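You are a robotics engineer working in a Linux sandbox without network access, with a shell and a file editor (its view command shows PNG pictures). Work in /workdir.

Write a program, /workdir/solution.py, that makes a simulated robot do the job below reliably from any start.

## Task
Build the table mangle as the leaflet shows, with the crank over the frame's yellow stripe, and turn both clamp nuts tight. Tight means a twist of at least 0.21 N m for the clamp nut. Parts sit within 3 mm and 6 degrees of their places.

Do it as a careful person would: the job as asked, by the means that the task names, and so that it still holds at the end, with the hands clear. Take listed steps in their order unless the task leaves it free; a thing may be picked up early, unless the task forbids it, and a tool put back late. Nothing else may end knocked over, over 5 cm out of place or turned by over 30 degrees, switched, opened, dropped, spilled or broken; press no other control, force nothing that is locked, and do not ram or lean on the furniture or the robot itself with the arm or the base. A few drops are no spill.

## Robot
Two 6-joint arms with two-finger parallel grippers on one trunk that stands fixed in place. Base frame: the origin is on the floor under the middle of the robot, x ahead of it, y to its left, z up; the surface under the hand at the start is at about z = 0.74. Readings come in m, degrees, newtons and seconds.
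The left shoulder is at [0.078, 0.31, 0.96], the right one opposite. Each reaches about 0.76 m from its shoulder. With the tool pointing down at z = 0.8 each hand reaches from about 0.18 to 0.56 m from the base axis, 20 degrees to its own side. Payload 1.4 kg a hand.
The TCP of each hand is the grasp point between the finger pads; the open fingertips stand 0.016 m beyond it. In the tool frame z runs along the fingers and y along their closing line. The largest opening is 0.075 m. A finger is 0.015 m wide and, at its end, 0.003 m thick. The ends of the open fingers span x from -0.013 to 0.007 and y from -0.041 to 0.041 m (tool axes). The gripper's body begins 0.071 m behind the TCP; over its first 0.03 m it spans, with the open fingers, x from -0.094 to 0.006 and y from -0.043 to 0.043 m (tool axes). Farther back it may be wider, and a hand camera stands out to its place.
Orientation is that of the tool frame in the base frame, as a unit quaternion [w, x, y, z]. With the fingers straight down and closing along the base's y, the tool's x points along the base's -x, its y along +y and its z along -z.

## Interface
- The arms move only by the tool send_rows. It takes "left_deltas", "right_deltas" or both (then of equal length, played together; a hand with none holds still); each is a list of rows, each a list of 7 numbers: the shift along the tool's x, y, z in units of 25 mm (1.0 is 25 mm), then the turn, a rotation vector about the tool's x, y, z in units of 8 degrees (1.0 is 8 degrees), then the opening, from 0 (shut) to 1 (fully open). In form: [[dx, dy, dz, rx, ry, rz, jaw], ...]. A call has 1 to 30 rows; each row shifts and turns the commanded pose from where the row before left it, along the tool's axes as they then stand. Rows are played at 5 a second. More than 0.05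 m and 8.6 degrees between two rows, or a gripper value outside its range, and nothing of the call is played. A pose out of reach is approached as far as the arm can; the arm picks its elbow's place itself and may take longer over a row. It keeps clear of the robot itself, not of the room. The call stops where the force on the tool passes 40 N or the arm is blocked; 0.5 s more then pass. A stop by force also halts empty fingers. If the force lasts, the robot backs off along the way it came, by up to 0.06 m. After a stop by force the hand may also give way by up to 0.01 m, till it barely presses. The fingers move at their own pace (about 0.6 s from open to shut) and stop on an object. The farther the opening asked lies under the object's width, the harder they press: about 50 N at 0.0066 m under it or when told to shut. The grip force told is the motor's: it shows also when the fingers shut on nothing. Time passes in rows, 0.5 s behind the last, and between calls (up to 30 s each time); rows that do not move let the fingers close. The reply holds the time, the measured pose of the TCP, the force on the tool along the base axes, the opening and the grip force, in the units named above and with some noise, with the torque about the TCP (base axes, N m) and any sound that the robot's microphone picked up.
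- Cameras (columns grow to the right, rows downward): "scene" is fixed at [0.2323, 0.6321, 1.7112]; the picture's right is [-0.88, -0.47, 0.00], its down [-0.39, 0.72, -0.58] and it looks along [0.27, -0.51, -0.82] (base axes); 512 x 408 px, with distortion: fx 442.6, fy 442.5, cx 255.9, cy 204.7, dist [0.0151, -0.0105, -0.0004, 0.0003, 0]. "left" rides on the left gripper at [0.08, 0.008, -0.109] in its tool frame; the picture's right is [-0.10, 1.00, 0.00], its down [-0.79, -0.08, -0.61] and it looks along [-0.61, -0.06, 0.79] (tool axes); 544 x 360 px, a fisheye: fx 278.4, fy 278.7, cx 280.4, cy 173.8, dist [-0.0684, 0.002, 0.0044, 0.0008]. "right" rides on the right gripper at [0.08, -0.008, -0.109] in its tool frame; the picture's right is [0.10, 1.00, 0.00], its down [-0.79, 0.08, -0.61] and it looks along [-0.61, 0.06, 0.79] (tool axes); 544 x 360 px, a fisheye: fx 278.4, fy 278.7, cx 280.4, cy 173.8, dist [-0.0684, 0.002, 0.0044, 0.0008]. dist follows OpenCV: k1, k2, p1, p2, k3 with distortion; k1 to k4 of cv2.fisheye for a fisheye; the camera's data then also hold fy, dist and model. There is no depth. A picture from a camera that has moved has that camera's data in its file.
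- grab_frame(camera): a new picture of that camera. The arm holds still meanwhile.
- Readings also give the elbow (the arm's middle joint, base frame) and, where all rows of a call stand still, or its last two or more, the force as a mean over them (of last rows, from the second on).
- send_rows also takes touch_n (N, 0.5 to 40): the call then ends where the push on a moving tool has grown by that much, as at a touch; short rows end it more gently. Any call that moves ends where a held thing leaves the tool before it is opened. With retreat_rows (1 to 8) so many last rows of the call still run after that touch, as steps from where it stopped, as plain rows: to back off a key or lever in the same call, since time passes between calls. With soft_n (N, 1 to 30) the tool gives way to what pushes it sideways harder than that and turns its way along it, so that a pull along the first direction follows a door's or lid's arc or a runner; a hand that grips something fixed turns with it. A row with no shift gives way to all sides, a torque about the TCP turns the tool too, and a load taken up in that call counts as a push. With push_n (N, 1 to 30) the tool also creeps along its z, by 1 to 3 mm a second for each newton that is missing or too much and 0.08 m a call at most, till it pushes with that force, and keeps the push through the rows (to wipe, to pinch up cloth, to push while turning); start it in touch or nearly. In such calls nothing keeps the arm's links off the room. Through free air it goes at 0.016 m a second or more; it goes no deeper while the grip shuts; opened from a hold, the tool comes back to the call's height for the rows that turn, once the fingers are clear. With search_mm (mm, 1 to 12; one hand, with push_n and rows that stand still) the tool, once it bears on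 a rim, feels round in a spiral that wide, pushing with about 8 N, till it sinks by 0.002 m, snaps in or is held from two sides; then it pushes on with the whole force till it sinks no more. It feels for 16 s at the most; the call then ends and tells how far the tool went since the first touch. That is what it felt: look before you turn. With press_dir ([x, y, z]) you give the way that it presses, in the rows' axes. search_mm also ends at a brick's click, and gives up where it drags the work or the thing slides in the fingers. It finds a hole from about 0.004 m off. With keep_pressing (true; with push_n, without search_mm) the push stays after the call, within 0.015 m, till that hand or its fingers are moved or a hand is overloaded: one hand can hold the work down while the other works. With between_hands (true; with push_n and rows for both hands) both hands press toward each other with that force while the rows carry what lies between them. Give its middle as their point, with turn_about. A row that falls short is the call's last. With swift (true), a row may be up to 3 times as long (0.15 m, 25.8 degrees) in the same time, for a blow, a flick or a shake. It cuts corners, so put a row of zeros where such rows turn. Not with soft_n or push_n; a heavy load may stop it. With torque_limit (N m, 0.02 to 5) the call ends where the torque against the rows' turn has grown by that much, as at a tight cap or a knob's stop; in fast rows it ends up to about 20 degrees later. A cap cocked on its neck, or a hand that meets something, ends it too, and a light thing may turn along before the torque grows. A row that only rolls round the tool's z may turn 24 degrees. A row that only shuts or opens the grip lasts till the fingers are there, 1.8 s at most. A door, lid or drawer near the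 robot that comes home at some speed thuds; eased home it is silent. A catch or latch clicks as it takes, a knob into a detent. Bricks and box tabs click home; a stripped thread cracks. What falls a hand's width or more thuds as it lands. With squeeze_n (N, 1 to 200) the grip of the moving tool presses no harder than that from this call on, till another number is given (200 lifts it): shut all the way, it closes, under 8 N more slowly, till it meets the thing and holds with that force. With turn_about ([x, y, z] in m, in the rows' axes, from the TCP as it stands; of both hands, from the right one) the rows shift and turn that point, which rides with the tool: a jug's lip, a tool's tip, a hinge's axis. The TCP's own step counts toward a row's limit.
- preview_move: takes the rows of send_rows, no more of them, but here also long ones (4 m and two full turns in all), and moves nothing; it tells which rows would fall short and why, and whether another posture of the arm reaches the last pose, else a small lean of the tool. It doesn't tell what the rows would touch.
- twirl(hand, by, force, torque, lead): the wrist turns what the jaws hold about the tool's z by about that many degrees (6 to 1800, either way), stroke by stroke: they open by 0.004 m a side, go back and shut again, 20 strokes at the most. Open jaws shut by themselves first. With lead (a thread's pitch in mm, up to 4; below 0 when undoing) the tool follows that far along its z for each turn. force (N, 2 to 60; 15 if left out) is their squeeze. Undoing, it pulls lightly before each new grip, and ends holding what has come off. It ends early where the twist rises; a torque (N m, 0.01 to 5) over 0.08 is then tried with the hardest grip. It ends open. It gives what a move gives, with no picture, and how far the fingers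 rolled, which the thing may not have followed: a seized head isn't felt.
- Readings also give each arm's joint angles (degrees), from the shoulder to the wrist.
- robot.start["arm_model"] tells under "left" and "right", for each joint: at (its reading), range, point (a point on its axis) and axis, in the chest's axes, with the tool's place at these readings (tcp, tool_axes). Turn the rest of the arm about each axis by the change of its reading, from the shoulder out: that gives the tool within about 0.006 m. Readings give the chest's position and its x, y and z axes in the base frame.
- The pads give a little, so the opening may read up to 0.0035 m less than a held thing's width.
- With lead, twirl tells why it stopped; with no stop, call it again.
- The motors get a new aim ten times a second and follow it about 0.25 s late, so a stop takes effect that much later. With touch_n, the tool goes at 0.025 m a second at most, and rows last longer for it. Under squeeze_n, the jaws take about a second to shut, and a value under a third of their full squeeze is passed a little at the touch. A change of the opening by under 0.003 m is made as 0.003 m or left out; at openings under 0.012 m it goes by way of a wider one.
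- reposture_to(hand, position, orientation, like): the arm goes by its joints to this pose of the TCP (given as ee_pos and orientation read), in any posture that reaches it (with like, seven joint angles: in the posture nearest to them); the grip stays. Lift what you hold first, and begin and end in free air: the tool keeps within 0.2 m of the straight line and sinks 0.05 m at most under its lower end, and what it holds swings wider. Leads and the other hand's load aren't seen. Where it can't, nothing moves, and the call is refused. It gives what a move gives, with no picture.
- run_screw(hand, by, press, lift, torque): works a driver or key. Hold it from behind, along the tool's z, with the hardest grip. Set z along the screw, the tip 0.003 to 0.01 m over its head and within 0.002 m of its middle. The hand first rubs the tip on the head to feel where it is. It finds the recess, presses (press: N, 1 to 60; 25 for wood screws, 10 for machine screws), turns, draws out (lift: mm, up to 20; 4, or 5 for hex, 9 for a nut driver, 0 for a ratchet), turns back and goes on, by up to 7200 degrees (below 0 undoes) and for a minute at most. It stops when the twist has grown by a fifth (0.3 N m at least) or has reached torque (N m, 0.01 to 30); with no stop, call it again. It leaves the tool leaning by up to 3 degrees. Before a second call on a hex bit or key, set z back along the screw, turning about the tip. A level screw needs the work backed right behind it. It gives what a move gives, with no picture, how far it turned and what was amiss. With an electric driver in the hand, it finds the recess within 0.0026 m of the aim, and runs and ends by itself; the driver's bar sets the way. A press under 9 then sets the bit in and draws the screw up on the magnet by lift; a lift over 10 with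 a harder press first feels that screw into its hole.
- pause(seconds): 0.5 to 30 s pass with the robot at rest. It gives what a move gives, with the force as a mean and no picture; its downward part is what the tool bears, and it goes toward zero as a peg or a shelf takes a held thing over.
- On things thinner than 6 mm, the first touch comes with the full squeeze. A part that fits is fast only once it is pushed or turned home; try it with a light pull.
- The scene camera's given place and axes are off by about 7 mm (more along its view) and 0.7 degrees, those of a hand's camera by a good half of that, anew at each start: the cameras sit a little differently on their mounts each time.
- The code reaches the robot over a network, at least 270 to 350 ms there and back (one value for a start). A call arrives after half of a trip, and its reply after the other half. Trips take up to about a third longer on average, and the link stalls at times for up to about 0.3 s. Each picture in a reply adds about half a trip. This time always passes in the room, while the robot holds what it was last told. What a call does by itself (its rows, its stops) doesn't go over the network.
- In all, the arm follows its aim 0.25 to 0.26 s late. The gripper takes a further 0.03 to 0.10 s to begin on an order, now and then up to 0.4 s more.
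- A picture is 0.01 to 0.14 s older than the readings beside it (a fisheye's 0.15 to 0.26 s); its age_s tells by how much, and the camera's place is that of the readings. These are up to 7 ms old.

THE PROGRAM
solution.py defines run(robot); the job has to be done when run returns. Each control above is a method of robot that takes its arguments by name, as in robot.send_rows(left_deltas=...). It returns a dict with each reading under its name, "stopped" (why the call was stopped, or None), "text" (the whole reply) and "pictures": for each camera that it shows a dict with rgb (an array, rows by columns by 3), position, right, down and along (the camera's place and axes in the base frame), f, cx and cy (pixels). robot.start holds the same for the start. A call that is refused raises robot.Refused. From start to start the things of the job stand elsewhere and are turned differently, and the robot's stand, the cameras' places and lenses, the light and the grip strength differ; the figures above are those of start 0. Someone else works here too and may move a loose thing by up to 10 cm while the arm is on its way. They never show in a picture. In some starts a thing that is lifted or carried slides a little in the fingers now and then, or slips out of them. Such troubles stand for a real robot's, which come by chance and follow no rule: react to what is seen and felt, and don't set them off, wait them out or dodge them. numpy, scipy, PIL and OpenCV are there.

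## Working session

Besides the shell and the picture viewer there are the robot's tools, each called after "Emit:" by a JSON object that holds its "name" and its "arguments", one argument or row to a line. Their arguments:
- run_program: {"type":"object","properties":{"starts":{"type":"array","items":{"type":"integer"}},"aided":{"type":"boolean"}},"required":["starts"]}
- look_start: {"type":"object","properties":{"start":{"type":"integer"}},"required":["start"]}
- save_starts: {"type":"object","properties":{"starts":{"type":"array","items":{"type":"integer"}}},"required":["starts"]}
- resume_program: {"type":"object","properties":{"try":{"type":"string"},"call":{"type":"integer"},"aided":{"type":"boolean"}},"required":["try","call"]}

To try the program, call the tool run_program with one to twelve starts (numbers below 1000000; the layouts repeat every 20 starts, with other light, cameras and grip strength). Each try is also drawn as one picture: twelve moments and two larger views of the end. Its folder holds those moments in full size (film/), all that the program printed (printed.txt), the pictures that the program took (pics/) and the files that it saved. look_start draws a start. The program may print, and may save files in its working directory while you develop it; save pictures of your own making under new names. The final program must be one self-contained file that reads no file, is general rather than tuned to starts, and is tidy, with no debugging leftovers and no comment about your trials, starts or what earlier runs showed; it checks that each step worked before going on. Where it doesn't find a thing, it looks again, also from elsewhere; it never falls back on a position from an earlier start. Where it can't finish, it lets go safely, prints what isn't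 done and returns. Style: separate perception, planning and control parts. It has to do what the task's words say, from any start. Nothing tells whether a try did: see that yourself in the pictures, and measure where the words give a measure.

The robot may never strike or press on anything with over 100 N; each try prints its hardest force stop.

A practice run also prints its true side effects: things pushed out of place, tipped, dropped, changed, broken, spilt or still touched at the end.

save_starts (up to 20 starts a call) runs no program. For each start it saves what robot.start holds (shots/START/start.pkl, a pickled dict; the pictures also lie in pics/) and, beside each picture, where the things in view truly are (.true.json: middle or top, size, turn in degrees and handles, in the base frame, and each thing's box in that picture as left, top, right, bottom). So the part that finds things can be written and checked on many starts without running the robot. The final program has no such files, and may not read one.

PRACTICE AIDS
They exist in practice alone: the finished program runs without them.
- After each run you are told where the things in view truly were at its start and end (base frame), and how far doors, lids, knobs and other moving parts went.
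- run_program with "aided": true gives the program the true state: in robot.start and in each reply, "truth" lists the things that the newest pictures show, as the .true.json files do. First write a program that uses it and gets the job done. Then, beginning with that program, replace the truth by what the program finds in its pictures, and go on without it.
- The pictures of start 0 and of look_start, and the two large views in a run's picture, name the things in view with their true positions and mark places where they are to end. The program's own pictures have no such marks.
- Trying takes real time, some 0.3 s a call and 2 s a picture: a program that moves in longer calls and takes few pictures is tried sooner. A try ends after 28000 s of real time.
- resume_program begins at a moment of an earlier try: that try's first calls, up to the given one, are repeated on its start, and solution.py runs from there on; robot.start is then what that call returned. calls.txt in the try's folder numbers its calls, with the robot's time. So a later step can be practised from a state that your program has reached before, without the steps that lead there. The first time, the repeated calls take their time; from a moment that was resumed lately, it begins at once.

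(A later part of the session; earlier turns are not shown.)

Emit:
{"name": "run_program", "arguments": {
  "starts": [0,1,2,3,4,6,7,8,9,10],
  "aided": true
}}

```text
start 0: the program ran to its end; ended at 2147 s after 690 calls; force stops 0; side effects: none; picture: runs/032_start0/film.png
truly, at the start (base frame, m): mangle frame middle [0.555, 0.059, 0.836], turned -93.0 degrees; crank roller middle [0.548, 0.279, 0.759], turned 8.0 degrees; pressure roller middle [0.503, 0.362, 0.766], turned 8.0 degrees; drip pan middle [0.616, 0.486, 0.75], turned 22.0 degrees; mangle top bar middle [0.573, -0.191, 0.766], turned 5.0 degrees; bearing block middle [0.343, 0.248, 0.753], turned 43.0 degrees; feed board middle [0.515, -0.384, 0.758], turned 12.0 degrees; rubber spring middle [0.488, -0.118, 0.748], turned -55.0 degrees; bearing block middle [0.359, 0.038, 0.753], turned -136.0 degrees; feed board middle [0.499, -0.311, 0.758], turned 12.0 degrees; rubber spring middle [0.426, 0.033, 0.748], turned 116.0 degrees; clamp nut middle [0.371, -0.098, 0.747], turned -85.0 degrees; clamp nut middle [0.327, -0.163, 0.747], turned -124.0 degrees; ribbed board middle [0.497, -0.301, 0.747], turned -78.0 degrees; roller rest middle [0.508, 0.327, 0.754], turned -82.0 degrees
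truly, at the end (base frame, m): mangle frame middle [0.429, 0.034, 0.836], turned -89.0 degrees; crank roller middle [0.412, 0.001, 0.81], turned -89.0 degrees; pressure roller middle [0.429, 0.033, 0.86], turned -89.0 degrees; drip pan middle [0.428, 0.035, 0.762], turned -89.0 degrees; mangle top bar middle [0.43, 0.035, 0.922], turned 91.0 degrees; bearing block middle [0.431, -0.076, 0.885], turned 91.0 degrees; feed board middle [0.485, 0.036, 0.826], turned 91.0 degrees; rubber spring middle [0.431, -0.076, 0.898], turned -60.0 degrees; bearing block middle [0.428, 0.144, 0.885], turned -89.0 degrees; feed board middle [0.372, 0.033, 0.826], turned 91.0 degrees; clamp nut middle [0.405, 0.144, 0.923], turned -57.0 degrees; clamp nut middle [0.453, -0.075, 0.923], turned -99.0 degrees; ribbed board middle [0.497, -0.301, 0.747], turned -78.0 degrees; roller rest middle [0.508, 0.327, 0.754], turned -82.0 degrees; leaflet middle [0.847, 0.034, 0.873], turned -86.0 degrees
[47 118s] SETBACK the fingers didn't get round a clamp nut
[379 1160s] SETBACK a clamp nut doesn't go in
[475 1496s] SETBACK a clamp nut doesn't go in
None
[690 2147s] NOTE fitted 12 tight 2
[690 2147s] end, cpu 34

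start 1: the program ran to its end; ended at 806 s after 270 calls; force stops 0; side effects: wj crank roller is still touched; picture: runs/032_start1/film.png
truly, at the start (base frame, m): mangle frame middle [0.637, 0.041, 0.836], turned -75.0 degrees; crank roller middle [0.568, 0.268, 0.759], turned 3.0 degrees; pressure roller middle [0.531, 0.355, 0.766], turned 3.0 degrees; drip pan middle [0.643, 0.475, 0.75], turned 170.0 degrees; mangle top bar middle [0.483, -0.225, 0.768], turned 24.0 degrees; bearing block middle [0.484, 0.035, 0.753], turned 69.0 degrees; feed board middle [0.547, -0.372, 0.758], turned 24.0 degrees; rubber spring middle [0.491, 0.114, 0.748], turned 0.0 degrees; bearing block middle [0.42, -0.079, 0.753], turned 124.0 degrees; feed board middle [0.517, -0.303, 0.758], turned 24.0 degrees; rubber spring middle [0.384, -0.011, 0.748], turned -128.0 degrees; clamp nut middle [0.441, 0.094, 0.747], turned -164.0 degrees; clamp nut middle [0.432, 0.148, 0.747], turned -84.0 degrees; ribbed board middle [0.513, -0.294, 0.747], turned -66.0 degrees; roller rest middle [0.533, 0.32, 0.754], turned -87.0 degrees
truly, at the end (base frame, m): mangle frame middle [0.458, 0.033, 0.836], turned -89.0 degrees; crank roller middle [0.438, 0.007, 0.908], turned -89.0 degrees; pressure roller middle [0.531, 0.355, 0.766], turned 3.0 degrees; drip pan middle [0.457, 0.033, 0.762], turned 91.0 degrees; mangle top bar middle [0.483, -0.225, 0.768], turned 24.0 degrees; bearing block middle [0.429, 0.599, 0.754], turned 135.0 degrees; feed board middle [0.547, -0.372, 0.758], turned 24.0 degrees; rubber spring middle [0.405, 0.475, 0.748], turned 20.0 degrees; bearing block middle [0.45, 0.423, 0.754], turned 89.0 degrees; feed board middle [0.517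, -0.303, 0.758], turned 24.0 degrees; rubber spring middle [0.399, -0.451, 0.748], turned 164.0 degrees; clamp nut middle [0.449, -0.498, 0.747], turned 115.0 degrees; clamp nut middle [0.426, 0.524, 0.747], turned -30.0 degrees; roller rest middle [0.533, 0.32, 0.754], turned -87.0 degrees; ribbed board middle [0.513, -0.294, 0.747], turned -66.0 degrees; leaflet middle [0.883, 0.026, 0.873], turned -95.0 degrees
[270 806s] SETBACK a crank roller doesn't go in
[270 806s] SETBACK no place for a crank roller
[270 806s] SETBACK no place for a crank roller
[270 806s] SETBACK no place for a crank roller
[270 806s] SETBACK no place for a crank roller
[270 806s] SETBACK no place for a crank roller
[270 806s] SETBACK no place for a crank roller
no place for a crank roller
[270 806s] NOTE fitted 1 tight 0
[270 806s] end, cpu 26

start 2: the program ran to its end; ended at 722 s after 237 calls; force stops 0; side effects: wj frame is still touched; wj pan is still touched; picture: runs/032_start2/film.png
truly, at the start (base frame, m): mangle frame middle [0.602, -0.082, 0.836], turned -95.0 degrees; crank roller middle [0.609, 0.181, 0.759], turned 0.0 degrees; pressure roller middle [0.577, 0.27, 0.766], turned 0.0 degrees; drip pan middle [0.552, 0.423, 0.75], turned 7.0 degrees; mangle top bar middle [0.534, -0.305, 0.768], turned -11.0 degrees; bearing block middle [0.38, -0.03, 0.753], turned 138.0 degrees; feed board middle [0.555, -0.477, 0.758], turned -14.0 degrees; rubber spring middle [0.387, 0.068, 0.748], turned 57.0 degrees; bearing block middle [0.438, 0.088, 0.753], turned -153.0 degrees; feed board middle [0.572, -0.404, 0.758], turned -14.0 degrees; rubber spring middle [0.393, -0.19, 0.748], turned 69.0 degrees; clamp nut middle [0.463, -0.061, 0.747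], turned 127.0 degrees; clamp nut middle [0.417, -0.329, 0.747], turned -67.0 degrees; roller rest middle [0.577, 0.235, 0.754], turned -90.0 degrees; ribbed board middle [0.575, -0.394, 0.747], turned -104.0 degrees
truly, at the end (base frame, m): mangle frame middle [0.409, 0.011, 0.836], turned -84.0 degrees; crank roller middle [0.609, 0.181, 0.759], turned 0.0 degrees; pressure roller middle [0.577, 0.27, 0.766], turned 0.0 degrees; drip pan middle [0.384, 0.016, 0.77], turned -89.0 degrees; mangle top bar middle [0.534, -0.305, 0.768], turned -11.0 degrees; bearing block middle [0.401, 0.245, 0.754], turned -45.0 degrees; feed board middle [0.555, -0.477, 0.758], turned -14.0 degrees; feed board middle [0.572, -0.404, 0.758], turned -14.0 degrees; rubber spring middle [0.402, -0.402, 0.748], turned 30.0 degrees; clamp nut middle [0.374, -0.45, 0.747], turned 60.0 degrees; clamp nut middle [0.417, -0.329, 0.747], turned -67.0 degrees; roller rest middle [0.577, 0.235, 0.754], turned -90.0 degrees
[30 68s] SETBACK a bearing block isn't where it was
[47 108s] NOTE refound bearing block [-4.7  3.6 -0. ] [(0, 0.753), (0, 0.753)]
[237 722s] SETBACK a drip pan doesn't go in
[237 722s] SETBACK no place for a drip pan
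[237 722s] SETBACK no place for a drip pan
[237 722s] SETBACK no place for a drip pan
[237 722s] SETBACK no place for a drip pan
[237 722s] SETBACK no place for a drip pan
no place for a drip pan
[237 722s] NOTE fitted 0 tight 0
[237 722s] end, cpu 24

start 3: the program ran to its end; ended at 1193 s after 409 calls; force stops 0; side effects: wj board0 is still touched; picture: runs/032_start3/film.png
truly, at the start (base frame, m): mangle frame middle [0.59, 0.053, 0.836], turned -95.0 degrees; crank roller middle [0.557, 0.258, 0.759], turned 2.0 degrees; pressure roller middle [0.661, 0.553, 0.76], turned 158.0 degrees; drip pan middle [0.621, 0.432, 0.75], turned -176.0 degrees; mangle top bar middle [0.561, -0.22, 0.767], turned 19.0 degrees; bearing block middle [0.398, 0.164, 0.753], turned 170.0 degrees; feed board middle [0.519, -0.397, 0.758], turned 13.0 degrees; rubber spring middle [0.672, -0.119, 0.748], turned 46.0 degrees; bearing block middle [0.381, 0.0, 0.753], turned -79.0 degrees; feed board middle [0.501, -0.324, 0.758], turned 13.0 degrees; rubber spring middle [0.449, -0.021, 0.748], turned -18.0 degrees; clamp nut middle [0.455, -0.102, 0.747], turned -3.0 degrees; clamp nut middle [0.454, 0.172, 0.747], turned 29.0 degrees; ribbed board middle [0.499, -0.314, 0.747], turned -77.0 degrees; roller rest middle [0.523, 0.311, 0.754], turned -88.0 degrees
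truly, at the end (base frame, m): mangle frame middle [0.428, 0.016, 0.836], turned -89.0 degrees; crank roller middle [0.411, -0.016, 0.81], turned -89.0 degrees; pressure roller middle [0.428, 0.017, 0.86], turned 91.0 degrees; drip pan middle [0.427, 0.017, 0.762], turned 91.0 degrees; mangle top bar middle [0.561, -0.22, 0.767], turned 19.0 degrees; bearing block middle [0.426, 0.127, 0.885], turned -89.0 degrees; feed board middle [0.569, -0.495, 0.776], turned 1.0 degrees; rubber spring middle [0.43, -0.093, 0.898], turned 35.0 degrees; bearing block middle [0.43, -0.094, 0.885], turned -89.0 degrees; feed board middle [0.501, -0.324, 0.758], turned 13.0 degrees; rubber spring middle [0.426, 0.127, 0.898], turned 8.0 degrees; clamp nut middle [0.403, -0.525, 0.747], turned -63.0 degrees; clamp nut middle [0.4, 0.499, 0.747], turned 74.0 degrees; ribbed board middle [0.499, -0.314, 0.747], turned -77.0 degrees; bearing grease tin lid middle [0.9, -0.47, 0.767], turned -90.0 degrees; bearing grease tin middle [0.9, -0.47, 0.752], turned -90.0 degrees
[58 147s] SETBACK a rubber spring isn't where it was
[74 181s] NOTE refound rubber spring [-79.5  37.6   0.2] [(0, 0.748), (0, 0.748)]
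[329 997s] SETBACK no way for the right arm
[330 998s] STOPPED stopped in row 4 (right hand): the held thing left the tool; the commanded pose is now the
[330 998s] SETBACK the right arm was stopped: stopped in row 4 (right hand): the held thing left the tool; th
[349 1038s] NOTE refound feed board [ -9.8  33.3 -44.2] [(23, 0.753), (0, 0.758)]
[356 1063s] SETBACK no way for the right arm
[368 1091s] SETBACK no way for the right arm
[382 1127s] SETBACK no way for the right arm
[395 1158s] SETBACK no way for the right arm
[409 1193s] SETBACK no way for the right arm
no way for the right arm
[409 1193s] NOTE fitted 7 tight 0
[409 1193s] end, cpu 26

start 4: the program ran to its end; ended at 2275 s after 724 calls; force stops 0; side effects: none; picture: runs/032_start4/film.png
truly, at the start (base frame, m): mangle frame middle [0.529, -0.039, 0.836], turned -91.0 degrees; crank roller middle [0.513, 0.185, 0.759], turned -7.0 degrees; pressure roller middle [0.412, 0.462, 0.76], turned -16.0 degrees; drip pan middle [0.384, 0.363, 0.75], turned -4.0 degrees; mangle top bar middle [0.497, -0.277, 0.765], turned -166.0 degrees; bearing block middle [0.328, -0.135, 0.753], turned -105.0 degrees; feed board middle [0.525, -0.49, 0.758], turned 8.0 degrees; rubber spring middle [0.285, -0.197, 0.748], turned 72.0 degrees; bearing block middle [0.401, -0.082, 0.753], turned 16.0 degrees; feed board middle [0.514, -0.416, 0.758], turned 8.0 degrees; rubber spring middle [0.33, -0.32, 0.748], turned -130.0 degrees; clamp nut middle [0.311, -0.395, 0.747], turned -135.0 degrees; clamp nut middle [0.288, -0.039, 0.747], turned 44.0 degrees; roller rest middle [0.487, 0.242, 0.754], turned -97.0 degrees; ribbed board middle [0.513, -0.406, 0.747], turned -82.0 degrees
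truly, at the end (base frame, m): mangle frame middle [0.425, -0.004, 0.836], turned -90.0 degrees; crank roller middle [0.407, -0.037, 0.81], turned -90.0 degrees; pressure roller middle [0.424, -0.003, 0.86], turned -90.0 degrees; drip pan middle [0.424, -0.004, 0.762], turned -90.0 degrees; mangle top bar middle [0.424, -0.004, 0.922], turned -90.0 degrees; bearing block middle [0.424, -0.114, 0.885], turned -90.0 degrees; feed board middle [0.481, -0.004, 0.826], turned 90.0 degrees; rubber spring middle [0.424, 0.107, 0.898], turned 139.0 degrees; bearing block middle [0.425, 0.107, 0.885], turned 90.0 degrees; feed board middle [0.368, -0.003, 0.826], turned 90.0 degrees; rubber spring middle [0.423, -0.113, 0.898], turned -121.0 degrees; clamp nut middle [0.446, -0.114, 0.923], turned -101.0 degrees; clamp nut middle [0.403, 0.106, 0.923], turned 66.0 degrees; roller rest middle [0.487, 0.242, 0.754], turned -97.0 degrees; ribbed board middle [0.513, -0.407, 0.747], turned -82.0 degrees; leaflet middle [0.743, -0.109, 0.873], turned -92.0 degrees
[0 0s] NOTE strip test
[96 274s] STOPPED stopped in row 22 (left hand): the arm was blocked (forearm on something outside); the com
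[96 274s] SETBACK the left arm was stopped: stopped in row 22 (left hand): the arm was blocked (forearm on s
[143 442s] SETBACK the right arm was stopped: out of reach
[474 1521s] SETBACK a clamp nut doesn't go in
None
[724 2274s] NOTE fitted 12 tight 2
[724 2274s] end, cpu 37

start 6: the program ran to its end; ended at 629 s after 224 calls; force stops 0; side effects: none; picture: runs/032_start6/film.png
truly, at the start (base frame, m): mangle frame middle [0.566, 0.066, 0.836], turned -89.0 degrees; crank roller middle [0.48, 0.29, 0.759], turned 3.0 degrees; pressure roller middle [0.442, 0.377, 0.766], turned 3.0 degrees; drip pan middle [0.57, 0.484, 0.75], turned -16.0 degrees; mangle top bar middle [0.596, -0.18, 0.768], turned -175.0 degrees; bearing block middle [0.408, 0.073, 0.753], turned 108.0 degrees; feed board middle [0.563, -0.35, 0.758], turned 1.0 degrees; rubber spring middle [0.394, -0.063, 0.748], turned -116.0 degrees; bearing block middle [0.354, 0.143, 0.753], turned -146.0 degrees; feed board middle [0.561, -0.275, 0.758], turned 1.0 degrees; rubber spring middle [0.328, -0.131, 0.748], turned 26.0 degrees; clamp nut middle [0.417, -0.173, 0.747], turned -140.0 degrees; clamp nut middle [0.409, 0.0, 0.747], turned -4.0 degrees; roller rest middle [0.444, 0.342, 0.754], turned -87.0 degrees; ribbed board middle [0.561, -0.265, 0.747], turned -89.0 degrees
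truly, at the end (base frame, m): mangle frame middle [0.429, 0.062, 0.836], turned -90.0 degrees; crank roller middle [0.48, 0.29, 0.759], turned 3.0 degrees; pressure roller middle [0.442, 0.377, 0.766], turned 3.0 degrees; drip pan middle [0.424, 0.066, 0.767], turned -93.0 degrees; mangle top bar middle [0.596, -0.18, 0.768], turned -175.0 degrees; bearing block middle [0.401, -0.373, 0.754], turned 90.0 degrees; feed board middle [0.563, -0.35, 0.758], turned 1.0 degrees; rubber spring middle [0.375, -0.224, 0.748], turned -134.0 degrees; bearing block middle [0.353, 0.476, 0.754], turned -45.0 degrees; feed board middle [0.561, -0.275, 0.758], turned 1.0 degrees; rubber spring middle [0.328, -0.131, 0.748], turned 26.0 degrees; clamp nut middle [0.417, -0.173, 0.747], turned -140.0 degrees; clamp nut middle [0.401, -0.275, 0.747], turned -45.0 degrees; roller rest middle [0.444, 0.342, 0.754], turned -87.0 degrees; ribbed board middle [0.561, -0.265, 0.747], turned -89.0 degrees
[30 64s] SETBACK a bearing block isn't where it was
[44 96s] NOTE refound bearing block [-14.7  52.3   0.6] [(0, 0.753), (0, 0.754)]
[202 578s] SETBACK a drip pan doesn't go in
[204 588s] STOPPED stopped in row 18 (left hand): the held thing left the tool; the commanded pose is now the
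[204 588s] SETBACK the left arm was stopped: stopped in row 18 (left hand): the held thing left the tool; the
[224 628s] NOTE refound drip pan [   1.2    0.8 -157.5] [(0, 0.767)]
[224 628s] SETBACK no way to bring a drip pan
[224 628s] SETBACK no way to bring a drip pan
[224 628s] SETBACK no way to bring a drip pan
[224 628s] SETBACK no way to bring a drip pan
no way to bring a drip pan
[224 628s] NOTE fitted 0 tight 0
[224 628s] end, cpu 20

start 7: the program ran to its end; ended at 1281 s after 414 calls; force stops 1, the hardest at 41 N; side effects: wj spring0 is still touched; picture: runs/032_start7/film.png
truly, at the start (base frame, m): mangle frame middle [0.59, -0.055, 0.836], turned -94.0 degrees; crank roller middle [0.483, 0.15, 0.759], turned -2.0 degrees; pressure roller middle [0.453, 0.239, 0.766], turned -2.0 degrees; drip pan middle [0.457, 0.427, 0.75], turned -19.0 degrees; mangle top bar middle [0.522, -0.284, 0.768], turned -9.0 degrees; bearing block middle [0.291, 0.092, 0.753], turned 89.0 degrees; feed board middle [0.475, -0.465, 0.758], turned -1.0 degrees; rubber spring middle [0.443, -0.047, 0.748], turned -62.0 degrees; bearing block middle [0.367, -0.028, 0.753], turned 152.0 degrees; feed board middle [0.477, -0.39, 0.758], turned -1.0 degrees; rubber spring middle [0.352, -0.219, 0.748], turned -79.0 degrees; clamp nut middle [0.398, -0.093, 0.747], turned -89.0 degrees; clamp nut middle [0.293, -0.24, 0.747], turned 127.0 degrees; ribbed board middle [0.477, -0.38, 0.747], turned -91.0 degrees; roller rest middle [0.452, 0.204, 0.754], turned -92.0 degrees
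truly, at the end (base frame, m): mangle frame middle [0.43, -0.018, 0.836], turned -91.0 degrees; crank roller middle [0.413, -0.051, 0.81], turned -91.0 degrees; pressure roller middle [0.43, -0.018, 0.86], turned -91.0 degrees; drip pan middle [0.429, -0.018, 0.762], turned -91.0 degrees; mangle top bar middle [0.522, -0.284, 0.768], turned -9.0 degrees; bearing block middle [0.432, 0.092, 0.886], turned 89.0 degrees; feed board middle [0.475, -0.465, 0.758], turned -1.0 degrees; rubber spring middle [0.431, 0.095, 0.918], turned -14.0 degrees; bearing block middle [0.428, -0.128, 0.885], turned -91.0 degrees; feed board middle [0.477, -0.39, 0.758], turned -1.0 degrees; rubber spring middle [0.35, -0.549, 0.748], turned -135.0 degrees; clamp nut middle [0.378, -0.601, 0.747], turned -164.0 degrees; clamp nut middle [0.293, -0.24, 0.747], turned 127.0 degrees; roller rest middle [0.452, 0.204, 0.754], turned -92.0 degrees; ribbed board middle [0.477, -0.38, 0.747], turned -91.0 degrees
[132 365s] STOPPED stopped in row 6 (left hand): the force on the tool passed its limit at 41 N (the readings
[132 365s] SETBACK the left arm was stopped: stopped in row 6 (left hand): the force on the tool passed its l
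[149 418s] SETBACK a drip pan slipped out
[171 465s] NOTE refound drip pan [-15.   13.  -17.9] [(6, 0.762)]
[304 897s] SETBACK a bearing block isn't where it was
[324 940s] NOTE refound bearing block [36.8 49.2  0.4] [(1, 0.886), (0, 0.754)]
[414 1281s] SETBACK a rubber spring doesn't go in
[414 1281s] SETBACK no place for a rubber spring
[414 1281s] SETBACK no place for a rubber spring
[414 1281s] SETBACK no place for a rubber spring
[414 1281s] SETBACK no place for a rubber spring
[414 1281s] SETBACK no place for a rubber spring
[414 1281s] SETBACK no place for a rubber spring
no place for a rubber spring
[414 1281s] NOTE fitted 5 tight 0
[414 1281s] end, cpu 43

start 8: the program ran to its end; ended at 958 s after 340 calls; force stops 0; side effects: wj board0 is still touched; picture: runs/032_start8/film.png
truly, at the start (base frame, m): mangle frame middle [0.483, 0.002, 0.836], turned 115.0 degrees; crank roller middle [0.458, 0.224, 0.759], turned 1.0 degrees; pressure roller middle [0.424, 0.312, 0.766], turned 1.0 degrees; drip pan middle [0.535, 0.436, 0.75], turned 170.0 degrees; mangle top bar middle [0.488, -0.232, 0.768], turned 169.0 degrees; bearing block middle [0.244, 0.152, 0.753], turned 108.0 degrees; feed board middle [0.384, -0.394, 0.758], turned -16.0 degrees; rubber spring middle [0.251, -0.195, 0.748], turned -61.0 degrees; bearing block middle [0.293, 0.083, 0.753], turned -65.0 degrees; feed board middle [0.405, -0.322, 0.758], turned -16.0 degrees; rubber spring middle [0.324, -0.031, 0.748], turned 103.0 degrees; clamp nut middle [0.23, -0.305, 0.747], turned -11.0 degrees; clamp nut middle [0.318, -0.081, 0.747], turned 156.0 degrees; roller rest middle [0.425, 0.277, 0.754], turned -89.0 degrees; ribbed board middle [0.408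, -0.312, 0.747], turned -106.0 degrees
truly, at the end (base frame, m): mangle frame middle [0.421, 0.002, 0.836], turned 91.0 degrees; crank roller middle [0.437, 0.036, 0.81], turned 91.0 degrees; pressure roller middle [0.422, 0.002, 0.86], turned -89.0 degrees; drip pan middle [0.42, 0.003, 0.762], turned 91.0 degrees; mangle top bar middle [0.488, -0.232, 0.768], turned 169.0 degrees; bearing block middle [0.418, 0.112, 0.885], turned 91.0 degrees; feed board middle [0.371, -0.497, 0.784], turned -30.0 degrees; rubber spring middle [0.424, -0.108, 0.898], turned -118.0 degrees; bearing block middle [0.424, -0.108, 0.885], turned -88.0 degrees; feed board middle [0.405, -0.322, 0.758], turned -16.0 degrees; rubber spring middle [0.418, 0.112, 0.898], turned 121.0 degrees; clamp nut middle [0.23, -0.305, 0.747], turned -11.0 degrees; clamp nut middle [0.318, -0.081, 0.747], turned 156.0 degrees; ribbed board middle [0.408, -0.312, 0.747], turned -106.0 degrees; roller rest middle [0.425, 0.277, 0.754], turned -89.0 degrees; bearing grease tin lid middle [0.75, -0.52, 0.767], turned -90.0 degrees
[0 0s] NOTE strip test
[69 183s] STOPPED stopped in row 14 (left hand): the arm was blocked; the commanded pose is now the measured
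[266 794s] SETBACK no way for the right arm
[278 821s] SETBACK no way for the right arm
[291 851s] SETBACK no way for the right arm
[303 877s] SETBACK no way for the right arm
[315 903s] SETBACK no way for the right arm
[327 929s] SETBACK no way for the right arm
[340 958s] SETBACK no way for the right arm
no way for the right arm
[340 958s] NOTE fitted 7 tight 0
[340 958s] end, cpu 22

start 9: the program ran to its end; ended at 1900 s after 619 calls; force stops 2, the hardest at 43 N; side effects: none; picture: runs/032_start9/film.png
truly, at the start (base frame, m): mangle frame middle [0.532, -0.087, 0.836], turned -80.0 degrees; crank roller middle [0.514, 0.122, 0.759], turned 0.0 degrees; pressure roller middle [0.48, 0.21, 0.766], turned 0.0 degrees; drip pan middle [0.537, 0.384, 0.75], turned -114.0 degrees; mangle top bar middle [0.511, -0.362, 0.768], turned -171.0 degrees; bearing block middle [0.353, -0.123, 0.753], turned 81.0 degrees; feed board middle [0.445, -0.53, 0.758], turned 4.0 degrees; rubber spring middle [0.32, -0.059, 0.748], turned -98.0 degrees; bearing block middle [0.314, -0.269, 0.753], turned -174.0 degrees; feed board middle [0.439, -0.455, 0.758], turned 4.0 degrees; rubber spring middle [0.486, -0.283, 0.748], turned 26.0 degrees; clamp nut middle [0.326, 0.039, 0.747], turned 102.0 degrees; clamp nut middle [0.317, -0.215, 0.747], turned 48.0 degrees; ribbed board middle [0.438, -0.445, 0.747], turned -86.0 degrees; roller rest middle [0.481, 0.175, 0.754], turned -90.0 degrees
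truly, at the end (base frame, m): mangle frame middle [0.43, -0.054, 0.836], turned -90.0 degrees; crank roller middle [0.413, -0.087, 0.81], turned -90.0 degrees; pressure roller middle [0.43, -0.053, 0.86], turned -90.0 degrees; drip pan middle [0.43, -0.054, 0.762], turned 90.0 degrees; mangle top bar middle [0.431, -0.054, 0.922], turned -90.0 degrees; bearing block middle [0.431, 0.057, 0.885], turned 90.0 degrees; feed board middle [0.486, -0.054, 0.826], turned 90.0 degrees; rubber spring middle [0.43, 0.056, 0.898], turned -44.0 degrees; bearing block middle [0.429, -0.165, 0.885], turned -90.0 degrees; feed board middle [0.374, -0.054, 0.826], turned 90.0 degrees; rubber spring middle [0.429, -0.165, 0.898], turned 31.0 degrees; clamp nut middle [0.409, 0.056, 0.923], turned 153.0 degrees; clamp nut middle [0.452, -0.164, 0.923], turned -5.0 degrees; ribbed board middle [0.438, -0.445, 0.747], turned -86.0 degrees; roller rest middle [0.48, 0.176, 0.754], turned -89.0 degrees; leaflet middle [0.797, 0.019, 0.873], turned -87.0 degrees
[86 236s] STOPPED stopped in row 8 (left hand): the force on the tool passed its limit at 43 N (the readings
[86 236s] SETBACK the left arm was stopped: stopped in row 8 (left hand): the force on the tool passed its l
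[111 320s] STOPPED stopped in row 13 (left hand): the force on the tool passed its limit at 40 N (the reading
[111 320s] SETBACK the left arm was stopped: stopped in row 13 (left hand): the force on the tool passed its 
[128 376s] SETBACK a drip pan slipped out
[156 437s] NOTE refound drip pan [-10.5  14.  -11.6] [(4, 0.764)]
[600 1853s] STOPPED stopped in row 23 (right hand): the held thing left the tool; the commanded pose is now th
[600 1853s] SETBACK the right arm was stopped: stopped in row 23 (right hand): the held thing left the tool; t
None
[619 1900s] NOTE fitted 12 tight 2
[619 1900s] end, cpu 39

start 10: the program ran to its end; ended at 2959 s after 908 calls; force stops 0; side effects: none; picture: runs/032_start10/film.png
truly, at the start (base frame, m): mangle frame middle [0.592, 0.01, 0.836], turned -80.0 degrees; crank roller middle [0.467, 0.227, 0.759], turned 0.0 degrees; pressure roller middle [0.434, 0.315, 0.766], turned 0.0 degrees; drip pan middle [0.509, 0.471, 0.75], turned -69.0 degrees; mangle top bar middle [0.556, -0.224, 0.768], turned 2.0 degrees; bearing block middle [0.344, 0.082, 0.753], turned -6.0 degrees; feed board middle [0.56, -0.42, 0.758], turned 11.0 degrees; rubber spring middle [0.389, -0.251, 0.748], turned -9.0 degrees; bearing block middle [0.426, -0.132, 0.753], turned 69.0 degrees; feed board middle [0.545, -0.346, 0.758], turned 11.0 degrees; rubber spring middle [0.359, -0.342, 0.748], turned 130.0 degrees; clamp nut middle [0.436, 0.04, 0.747], turned -133.0 degrees; clamp nut middle [0.354, -0.036, 0.747], turned 107.0 degrees; roller rest middle [0.434, 0.28, 0.754], turned -90.0 degrees; ribbed board middle [0.543, -0.336, 0.747], turned -79.0 degrees
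truly, at the end (base frame, m): mangle frame middle [0.429, 0.015, 0.836], turned -90.0 degrees; crank roller middle [0.415, -0.017, 0.806], turned -90.0 degrees; pressure roller middle [0.429, 0.014, 0.86], turned -90.0 degrees; drip pan middle [0.428, 0.015, 0.762], turned -90.0 degrees; mangle top bar middle [0.43, 0.016, 0.922], turned 90.0 degrees; bearing block middle [0.43, 0.125, 0.885], turned 90.0 degrees; feed board middle [0.486, 0.015, 0.826], turned 90.0 degrees; rubber spring middle [0.429, 0.125, 0.898], turned 12.0 degrees; bearing block middle [0.429, -0.096, 0.885], turned 90.0 degrees; feed board middle [0.372, 0.014, 0.826], turned 90.0 degrees; rubber spring middle [0.428, -0.096, 0.898], turned 135.0 degrees; clamp nut middle [0.407, 0.125, 0.923], turned -147.0 degrees; clamp nut middle [0.45, -0.095, 0.923], turned 85.0 degrees; ribbed board middle [0.543, -0.336, 0.747], turned -79.0 degrees; roller rest middle [0.434, 0.281, 0.754], turned -90.0 degrees; leaflet middle [0.862, -0.1, 0.873], turned -93.0 degrees
[263 823s] SETBACK a rubber spring doesn't go in
[343 1064s] STOPPED stopped in row 1 (right hand): the held thing left the tool; the commanded pose is now the
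[343 1064s] SETBACK the right arm was stopped: stopped in row 1 (right hand): the held thing left the tool; th
[368 1117s] NOTE refound feed board [ -4.2  -1.7 -40.9] [(0, 0.826), (0, 0.758)]
[462 1446s] SETBACK a clamp nut doesn't go in
[517 1645s] SETBACK a clamp nut doesn't go in
[572 1845s] SETBACK a clamp nut doesn't go in
[627 2044s] SETBACK a clamp nut doesn't go in
[682 2243s] SETBACK a clamp nut doesn't go in
None
[908 2959s] NOTE fitted 12 tight 2
[908 2959s] end, cpu 49
```

```bash
cd /workdir; ls -l --time-style=+%T runs/032_start10/{solution.py,dev.txt} | cut -c24-; cat > sh.sh <<'E'
#!/bin/bash
# sh.sh run from to [width]
awk -v a=$2 -v b=$3 '{n=substr($1,2)+0; if(n>=a&&n<=b) print}' /workdir/runs/$1*/dev.txt | grep -v TEXT | sed -E 's/^\[([0-9]+) [0-9]+s\]/\1/; s/ +/ /g; s/\[ /[/g; s/ fr \[.*//' | cut -c1-${4:-140}
E
chmod +x sh.sh; echo 1; ./sh.sh 032_start1/ 195 232 2>/dev/null || true; echo 2; ./sh.sh 032_start2 150 205; echo 6;  ./sh.sh 032_start6 135 175
```

```text
t  40817 06:43:13 runs/032_start10/dev.txt
t 103476 05:43:06 runs/032_start10/solution.py
1
2
152 spot l drip pan True sc 0.46 n 90 su 2.3 / sc 0.24 n 164 su 1.4 err [-0.4 -0.2 -0.1]
154 align 2 calls, miss [-3.3 1.8 -3.2] [-4.5 1.8 -1.5]
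155 spot l drip pan True sc 0.37 n 83 su 0.1 / sc 0.37 n 78 su 1.7 err [0.8 1. -0.4]
157 align 2 calls, miss [-3.9 1.2 -3.2] [-4.8 1.2 -2. ]
158 spot l drip pan True sc 0.35 n 80 su 0.5 / sc 0.40 n 77 su 1.6 mo [-0.4 -0.7 -2.2 -1.6 9. -5.5] err [0.9 1.6 -0.7]
160 align 2 calls, miss [-3.9 0.8 -2.1] [-4.4 0.8 -1.2]
162 rub [-4.8 1.8 -3. ] [-5.3 1.8 -0.7]
164 rub [-7.6 2.5 -2.8] [-10. 2.6 0.6]
166 spot l drip pan True sc 0.31 n 77 su 1.6 / sc 0.25 n 132 su 1.6 err [1.3 1.2 -0.9]
168 align 2 calls, miss [-1. 0.1 4.3] [-2.7 0.1 5.6]
169 spot l drip pan True sc 0.31 n 85 su 0.7 / sc 0.21 n 154 su 1.5 err [1.6 1.3 0. ]
171 align 2 calls, miss [-2.7 -0.6 -0.4] [-2.6 -0.6 -0.5]
172 spot l drip pan True sc 0.28 n 83 su 2.9 / sc 0.22 n 150 su 1.5 err [1.1 0.7 0.1]
174 align 2 calls, miss [-4.8 0.3 -1.6] [-4.6 0.3 -2.4]
176 rub [-3.5 1.5 -3.1] [-4.6 1.5 -1.2]
178 rub [-6.4 2. -3. ] [-8.8 2. -0.5]
179 turn_to right drip pan
181 spot l drip pan True sc 0.26 n 75 su 1.8 / sc 0.39 n 76 su 0.3 mo [0. -0.5 0.4 -1.5 -0.5 0.5] err [1.4 1. 0. ]
182 spot r frame True sc 0.41 n 634 su 2.8 / sc 0.41 n 634 su 1.9 err [-0.1 1.7 -0.1]
182 spot r drip pan False sc 0.33 n 289 su 4.9 mo [-0. -1. -1.4 -5.8 1.3 -0.7] / sc 0.33 n 288 su 1.0 err [1. 1.3 -0. ]
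184 align 2 calls, miss [-0.2 3.2 -3.2] [-0.9 3.2 -1.6]
185 spot l drip pan True sc 0.40 n 78 su 0.5 / sc 0.43 n 73 su 1.6 err [0.9 1.2 -0.9]
186 spot r frame True sc 0.41 n 627 su 1.7 / sc 0.41 n 627 su 1.5 err [0. 1.7 -0.2]
186 spot r drip pan True sc 0.44 n 288 su 5.9 mo [0.6 -0.5 -0.5 -4.9 1.3 -0.8] / sc 0.43 n 292 su 1.2 err [0.9 1. -1.7]
187 align 1 calls, miss [-0.8 -1.7 2.2] [-0.2 -1.8 2.6]
188 spot l drip pan True sc 0.43 n 57 su 3.2 mo [-0.7 0.6 -0.2 0.1 -2. -4.5] / sc 0.24 n 89 su 1.9 err [2. 2. -1.6]
189 spot r frame True sc 0.40 n 630 su 1.4 / sc 0.40 n 626 su 1.1 err [0.1 1.7 -0.2]
189 spot r drip pan True sc 0.32 n 281 su 1.7 / sc 0.31 n 266 su 3.0 mo [-0.3 -5.8 6.9 -13.9 1.3 2.9] err [1.8 2. -2.2]
191 align 2 calls, miss [11.6 -1.7 4.9] [12.9 -1.7 2.8]
193 rub [3.5 -0.4 -3.4] [6.1 -0.5 -3.6]
195 home [6.1 -1. 1.7] [9.3 -1.1 0.7]
196 spot l drip pan True sc 0.20 n 64 su 0.4 / sc 0.71 n 58 su 0.6 mo [-0.1 -2.1 0.5 1.4 1.1 -1.8] err [-1.4 1.1 -1.7]
197 spot r frame True sc 0.40 n 652 su 1.1 / sc 0.40 n 650 su 0.9 err [-0.2 1.4 -0.2]
197 spot r drip pan True sc 0.27 n 268 su 0.5 / sc 0.40 n 240 su 2.5 mo [-2.5 -1.4 7.9 -17.4 -0.8 0.6] err [1.1 3.5 6.1]
197 offset [10.9 9.8] ends [-1.6 4.8 9.3] [-1.5 10.7 9.8]
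198 turn_to right drip pan
200 spot l drip pan False sc 0.19 n 144 su 2.7 / sc 0.06 n 184 su 3.6 mo [-0.1 1.6 0.5 13.7 8.7 -19.5] err [2.9 4.7 5.4]
201 spot r frame True sc 0.41 n 542 su 2.3 / sc 0.41 n 543 su 1.1 err [0.2 1.8 -0.2]
201 spot r drip pan True sc 0.48 n 206 su 4.2 mo [0.2 -1.3 0.2 -1.8 0.4 0.4] / sc 0.40 n 227 su 3.0 mo [1.9 1.9 -8. 15.6 0.4 1.9] err [2.2 4
203 align 2 calls, miss [23.8 -7.6 15.4] [29.7 -8. 9.4]
204 spot l frame True sc 0.53 n 194 su 4.9 mo [1.2 -4. -0.1 -0.1 0.2 -0.1] / sc 0.50 n 197 su 1.0 err [-0.5 1.5 -0.2]
204 spot l drip pan True sc 0.49 n 87 su 1.0 / sc 0.52 n 87 su 1.9 err [-0.9 4.2 5.5]
205 spot r frame True sc 0.45 n 542 su 2.1 / sc 0.45 n 543 su 1.8 err [-0.6 1.5 -0.3]
205 spot r drip pan False sc 0.24 n 152 su 5.0 mo [0.6 -1.1 -2.3 -0.4 0.1 -0.1] / sc 0.24 n 137 su 3.5 mo [1.1 0.5 -3.8 -22.3 -7.7 -1.6] err
6
135 spot l drip pan False sc 0.33 n 150 su 6.0 mo [-0.6 -0.7 -0.3 0.1 1.5 0.7] / sc 0.32 n 225 su 1.8 err [-0.6 -8.8 -0.8]
137 align 2 calls, miss [1. -0.1 0.9] [0.7 -0.1 0.7]
138 spot l drip pan True sc 0.48 n 110 su 5.3 mo [-0. -0.4 -0.1 -0.5 2.3 0.2] / sc 0.55 n 108 su 0.9 mo [3.3 -0.3 -0.3 -1.2 2.7 0.2] err [-0
140 align 2 calls, miss [-0.5 -4. 1.3] [0.4 -4. -0.7]
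141 spot l drip pan True sc 0.56 n 93 su 0.9 err [-0.3 -12.8 -0.7]
143 align 2 calls, miss [0.2 -5.6 6. ] [1.3 -5.7 2.2]
145 rub [-1.2 -4.4 -0.1] [1.1 -4.5 -3.9]
147 rub [-0.9 -7.1 2. ] [1.3 -7.2 -2.2]
148 turn_to right drip pan
150 spot l drip pan True sc 0.38 n 123 su 3.6 mo [-1. 0.2 -0.1 -0.2 -1.2 -0.1] / sc 0.24 n 205 su 1.8 err [0.4 -11.3 -0.7]
151 spot r drip pan True sc 0.57 n 290 su 10.9 mo [-6.7 -0.3 0.2 -3.6 -1.6 0.7] / sc 0.67 n 291 su 2.7 mo [-11.1 -2.3 0.7 -4.7 -1.5 1.2] err
153 align 2 calls, miss [-0.8 6.4 -2.8] [-2.4 6.3 0.6]
154 spot l drip pan True sc 0.28 n 125 su 2.9 / sc 0.53 n 128 su 0.8 mo [0.8 1.7 1. 3.9 -0.5 -1.6] err [-0.6 -0.1 0.8]
155 spot r drip pan True sc 0.65 n 282 su 6.2 mo [-0.4 -0.9 -0.7 -3.4 -0.2 -0. ] / sc 0.68 n 286 su 0.8 err [-1.2 0.6 -0.1]
157 align 2 calls, miss [1.4 -0.1 0.1] [1.2 -0.1 0.5]
158 spot l drip pan True sc 0.37 n 124 su 3.5 mo [-0.2 0.6 -0. 0.1 -1.1 -1.8] / sc 0.50 n 123 su 0.8 mo [0.8 1.4 0.9 4.3 -1. -2. ] err [-1.3
159 spot r drip pan True sc 0.56 n 281 su 6.7 mo [-0.7 -0.8 -0.6 -3.8 -0.2 -0.1] / sc 0.57 n 275 su 0.9 err [-2.5 0.6 0.5]
160 align 1 calls, miss [-2.1 1.3 -2.8] [-1.8 1.3 -1.5]
162 rub [-2.7 -0.3 -2.2] [-1. -0.3 -2.8]
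164 rub [-2.9 -0.1 0.3] [-2.4 -0.1 -1.5]
165 turn_to right drip pan
167 spot l drip pan True sc 0.47 n 107 su 0.9 / sc 0.62 n 115 su 0.9 mo [0. 0.9 -1.9 5. -1.3 1.6] err [-2.2 0.8 -1. ]
168 spot r drip pan True sc 0.49 n 255 su 5.9 mo [0.8 0.6 1.4 -2.1 0.6 -0.4] / sc 0.54 n 241 su 2.7 err [-5.4 -2.5 7. ]
170 align 2 calls, miss [0.8 -1.8 1.9] [1.3 -1.8 1.2]
171 spot l drip pan True sc 0.56 n 152 su 5.0 mo [-4.9 5.7 -5.5 1. 1.7 2. ] / sc 0.69 n 155 su 2.2 mo [-3. 6.3 -5.3 6.4 1.7 2. ] err [0. -0.
172 spot r drip pan True sc 0.46 n 168 su 1.3 / sc 0.53 n 186 su 0.6 mo [1.1 -1.7 1.6 0.2 -0.2 0.5] err [-0.2 -0.2 0.7]
174 align 2 calls, miss [-1.8 2. -2.9] [-2.3 2. -2. ]
175 spot l drip pan True sc 0.65 n 149 su 1.0 err [-0.2 -0.4 1.4]
```

```bash
cd /workdir; ls; wc -l src/*.py; cat sh.sh
```

```text
FP.pkl
ed.py
exp1.py
kin.pkl
kin2.pkl
lg.py
lib.py
mk.py
mkx.py
mont.py
off.py
old
p1.py
p2.py
p2all.sh
p3.py
picl.py
pics
plot.py
q1.py
r1.py
r10.py
r11.py
r12.py
r13.py
r14.py
r2.py
r3.py
r4.py
r5.py
r6.py
r7.py
r8.py
r9.py
rays.pkl
refine.py
rp.py
runs
sh.sh
shots
solution.py
src
start0
t0.py
t1.py
t10.py
t11.py
t2.py
t3.py
t4.py
t5.py
t6.py
t7.py
t8.py
t9.py
truth.py
up.py
v
v004.pkl
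   115 src/a_geometry.py
    76 src/b_kinematics.py
   104 src/c_solids.py
   123 src/d_shapes.py
   239 src/e_vision.py
   184 src/f_belief.py
    39 src/g1_ground.py
    67 src/g2_sight.py
   418 src/h_planning.py
   149 src/i_control.py
   461 src/j_job.py
    76 src/x_base.py
    59 src/x_params.py
   198 src/z_dev.py
  2308 total
#!/bin/bash
# sh.sh run from to [width]
awk -v a=$2 -v b=$3 '{n=substr($1,2)+0; if(n>=a&&n<=b) print}' /workdir/runs/$1*/dev.txt | grep -v TEXT | sed -E 's/^\[([0-9]+) [0-9]+s\]/\1/; s/ +/ /g; s/\[ /[/g; s/ fr \[.*//' | cut -c1-${4:-140}
```

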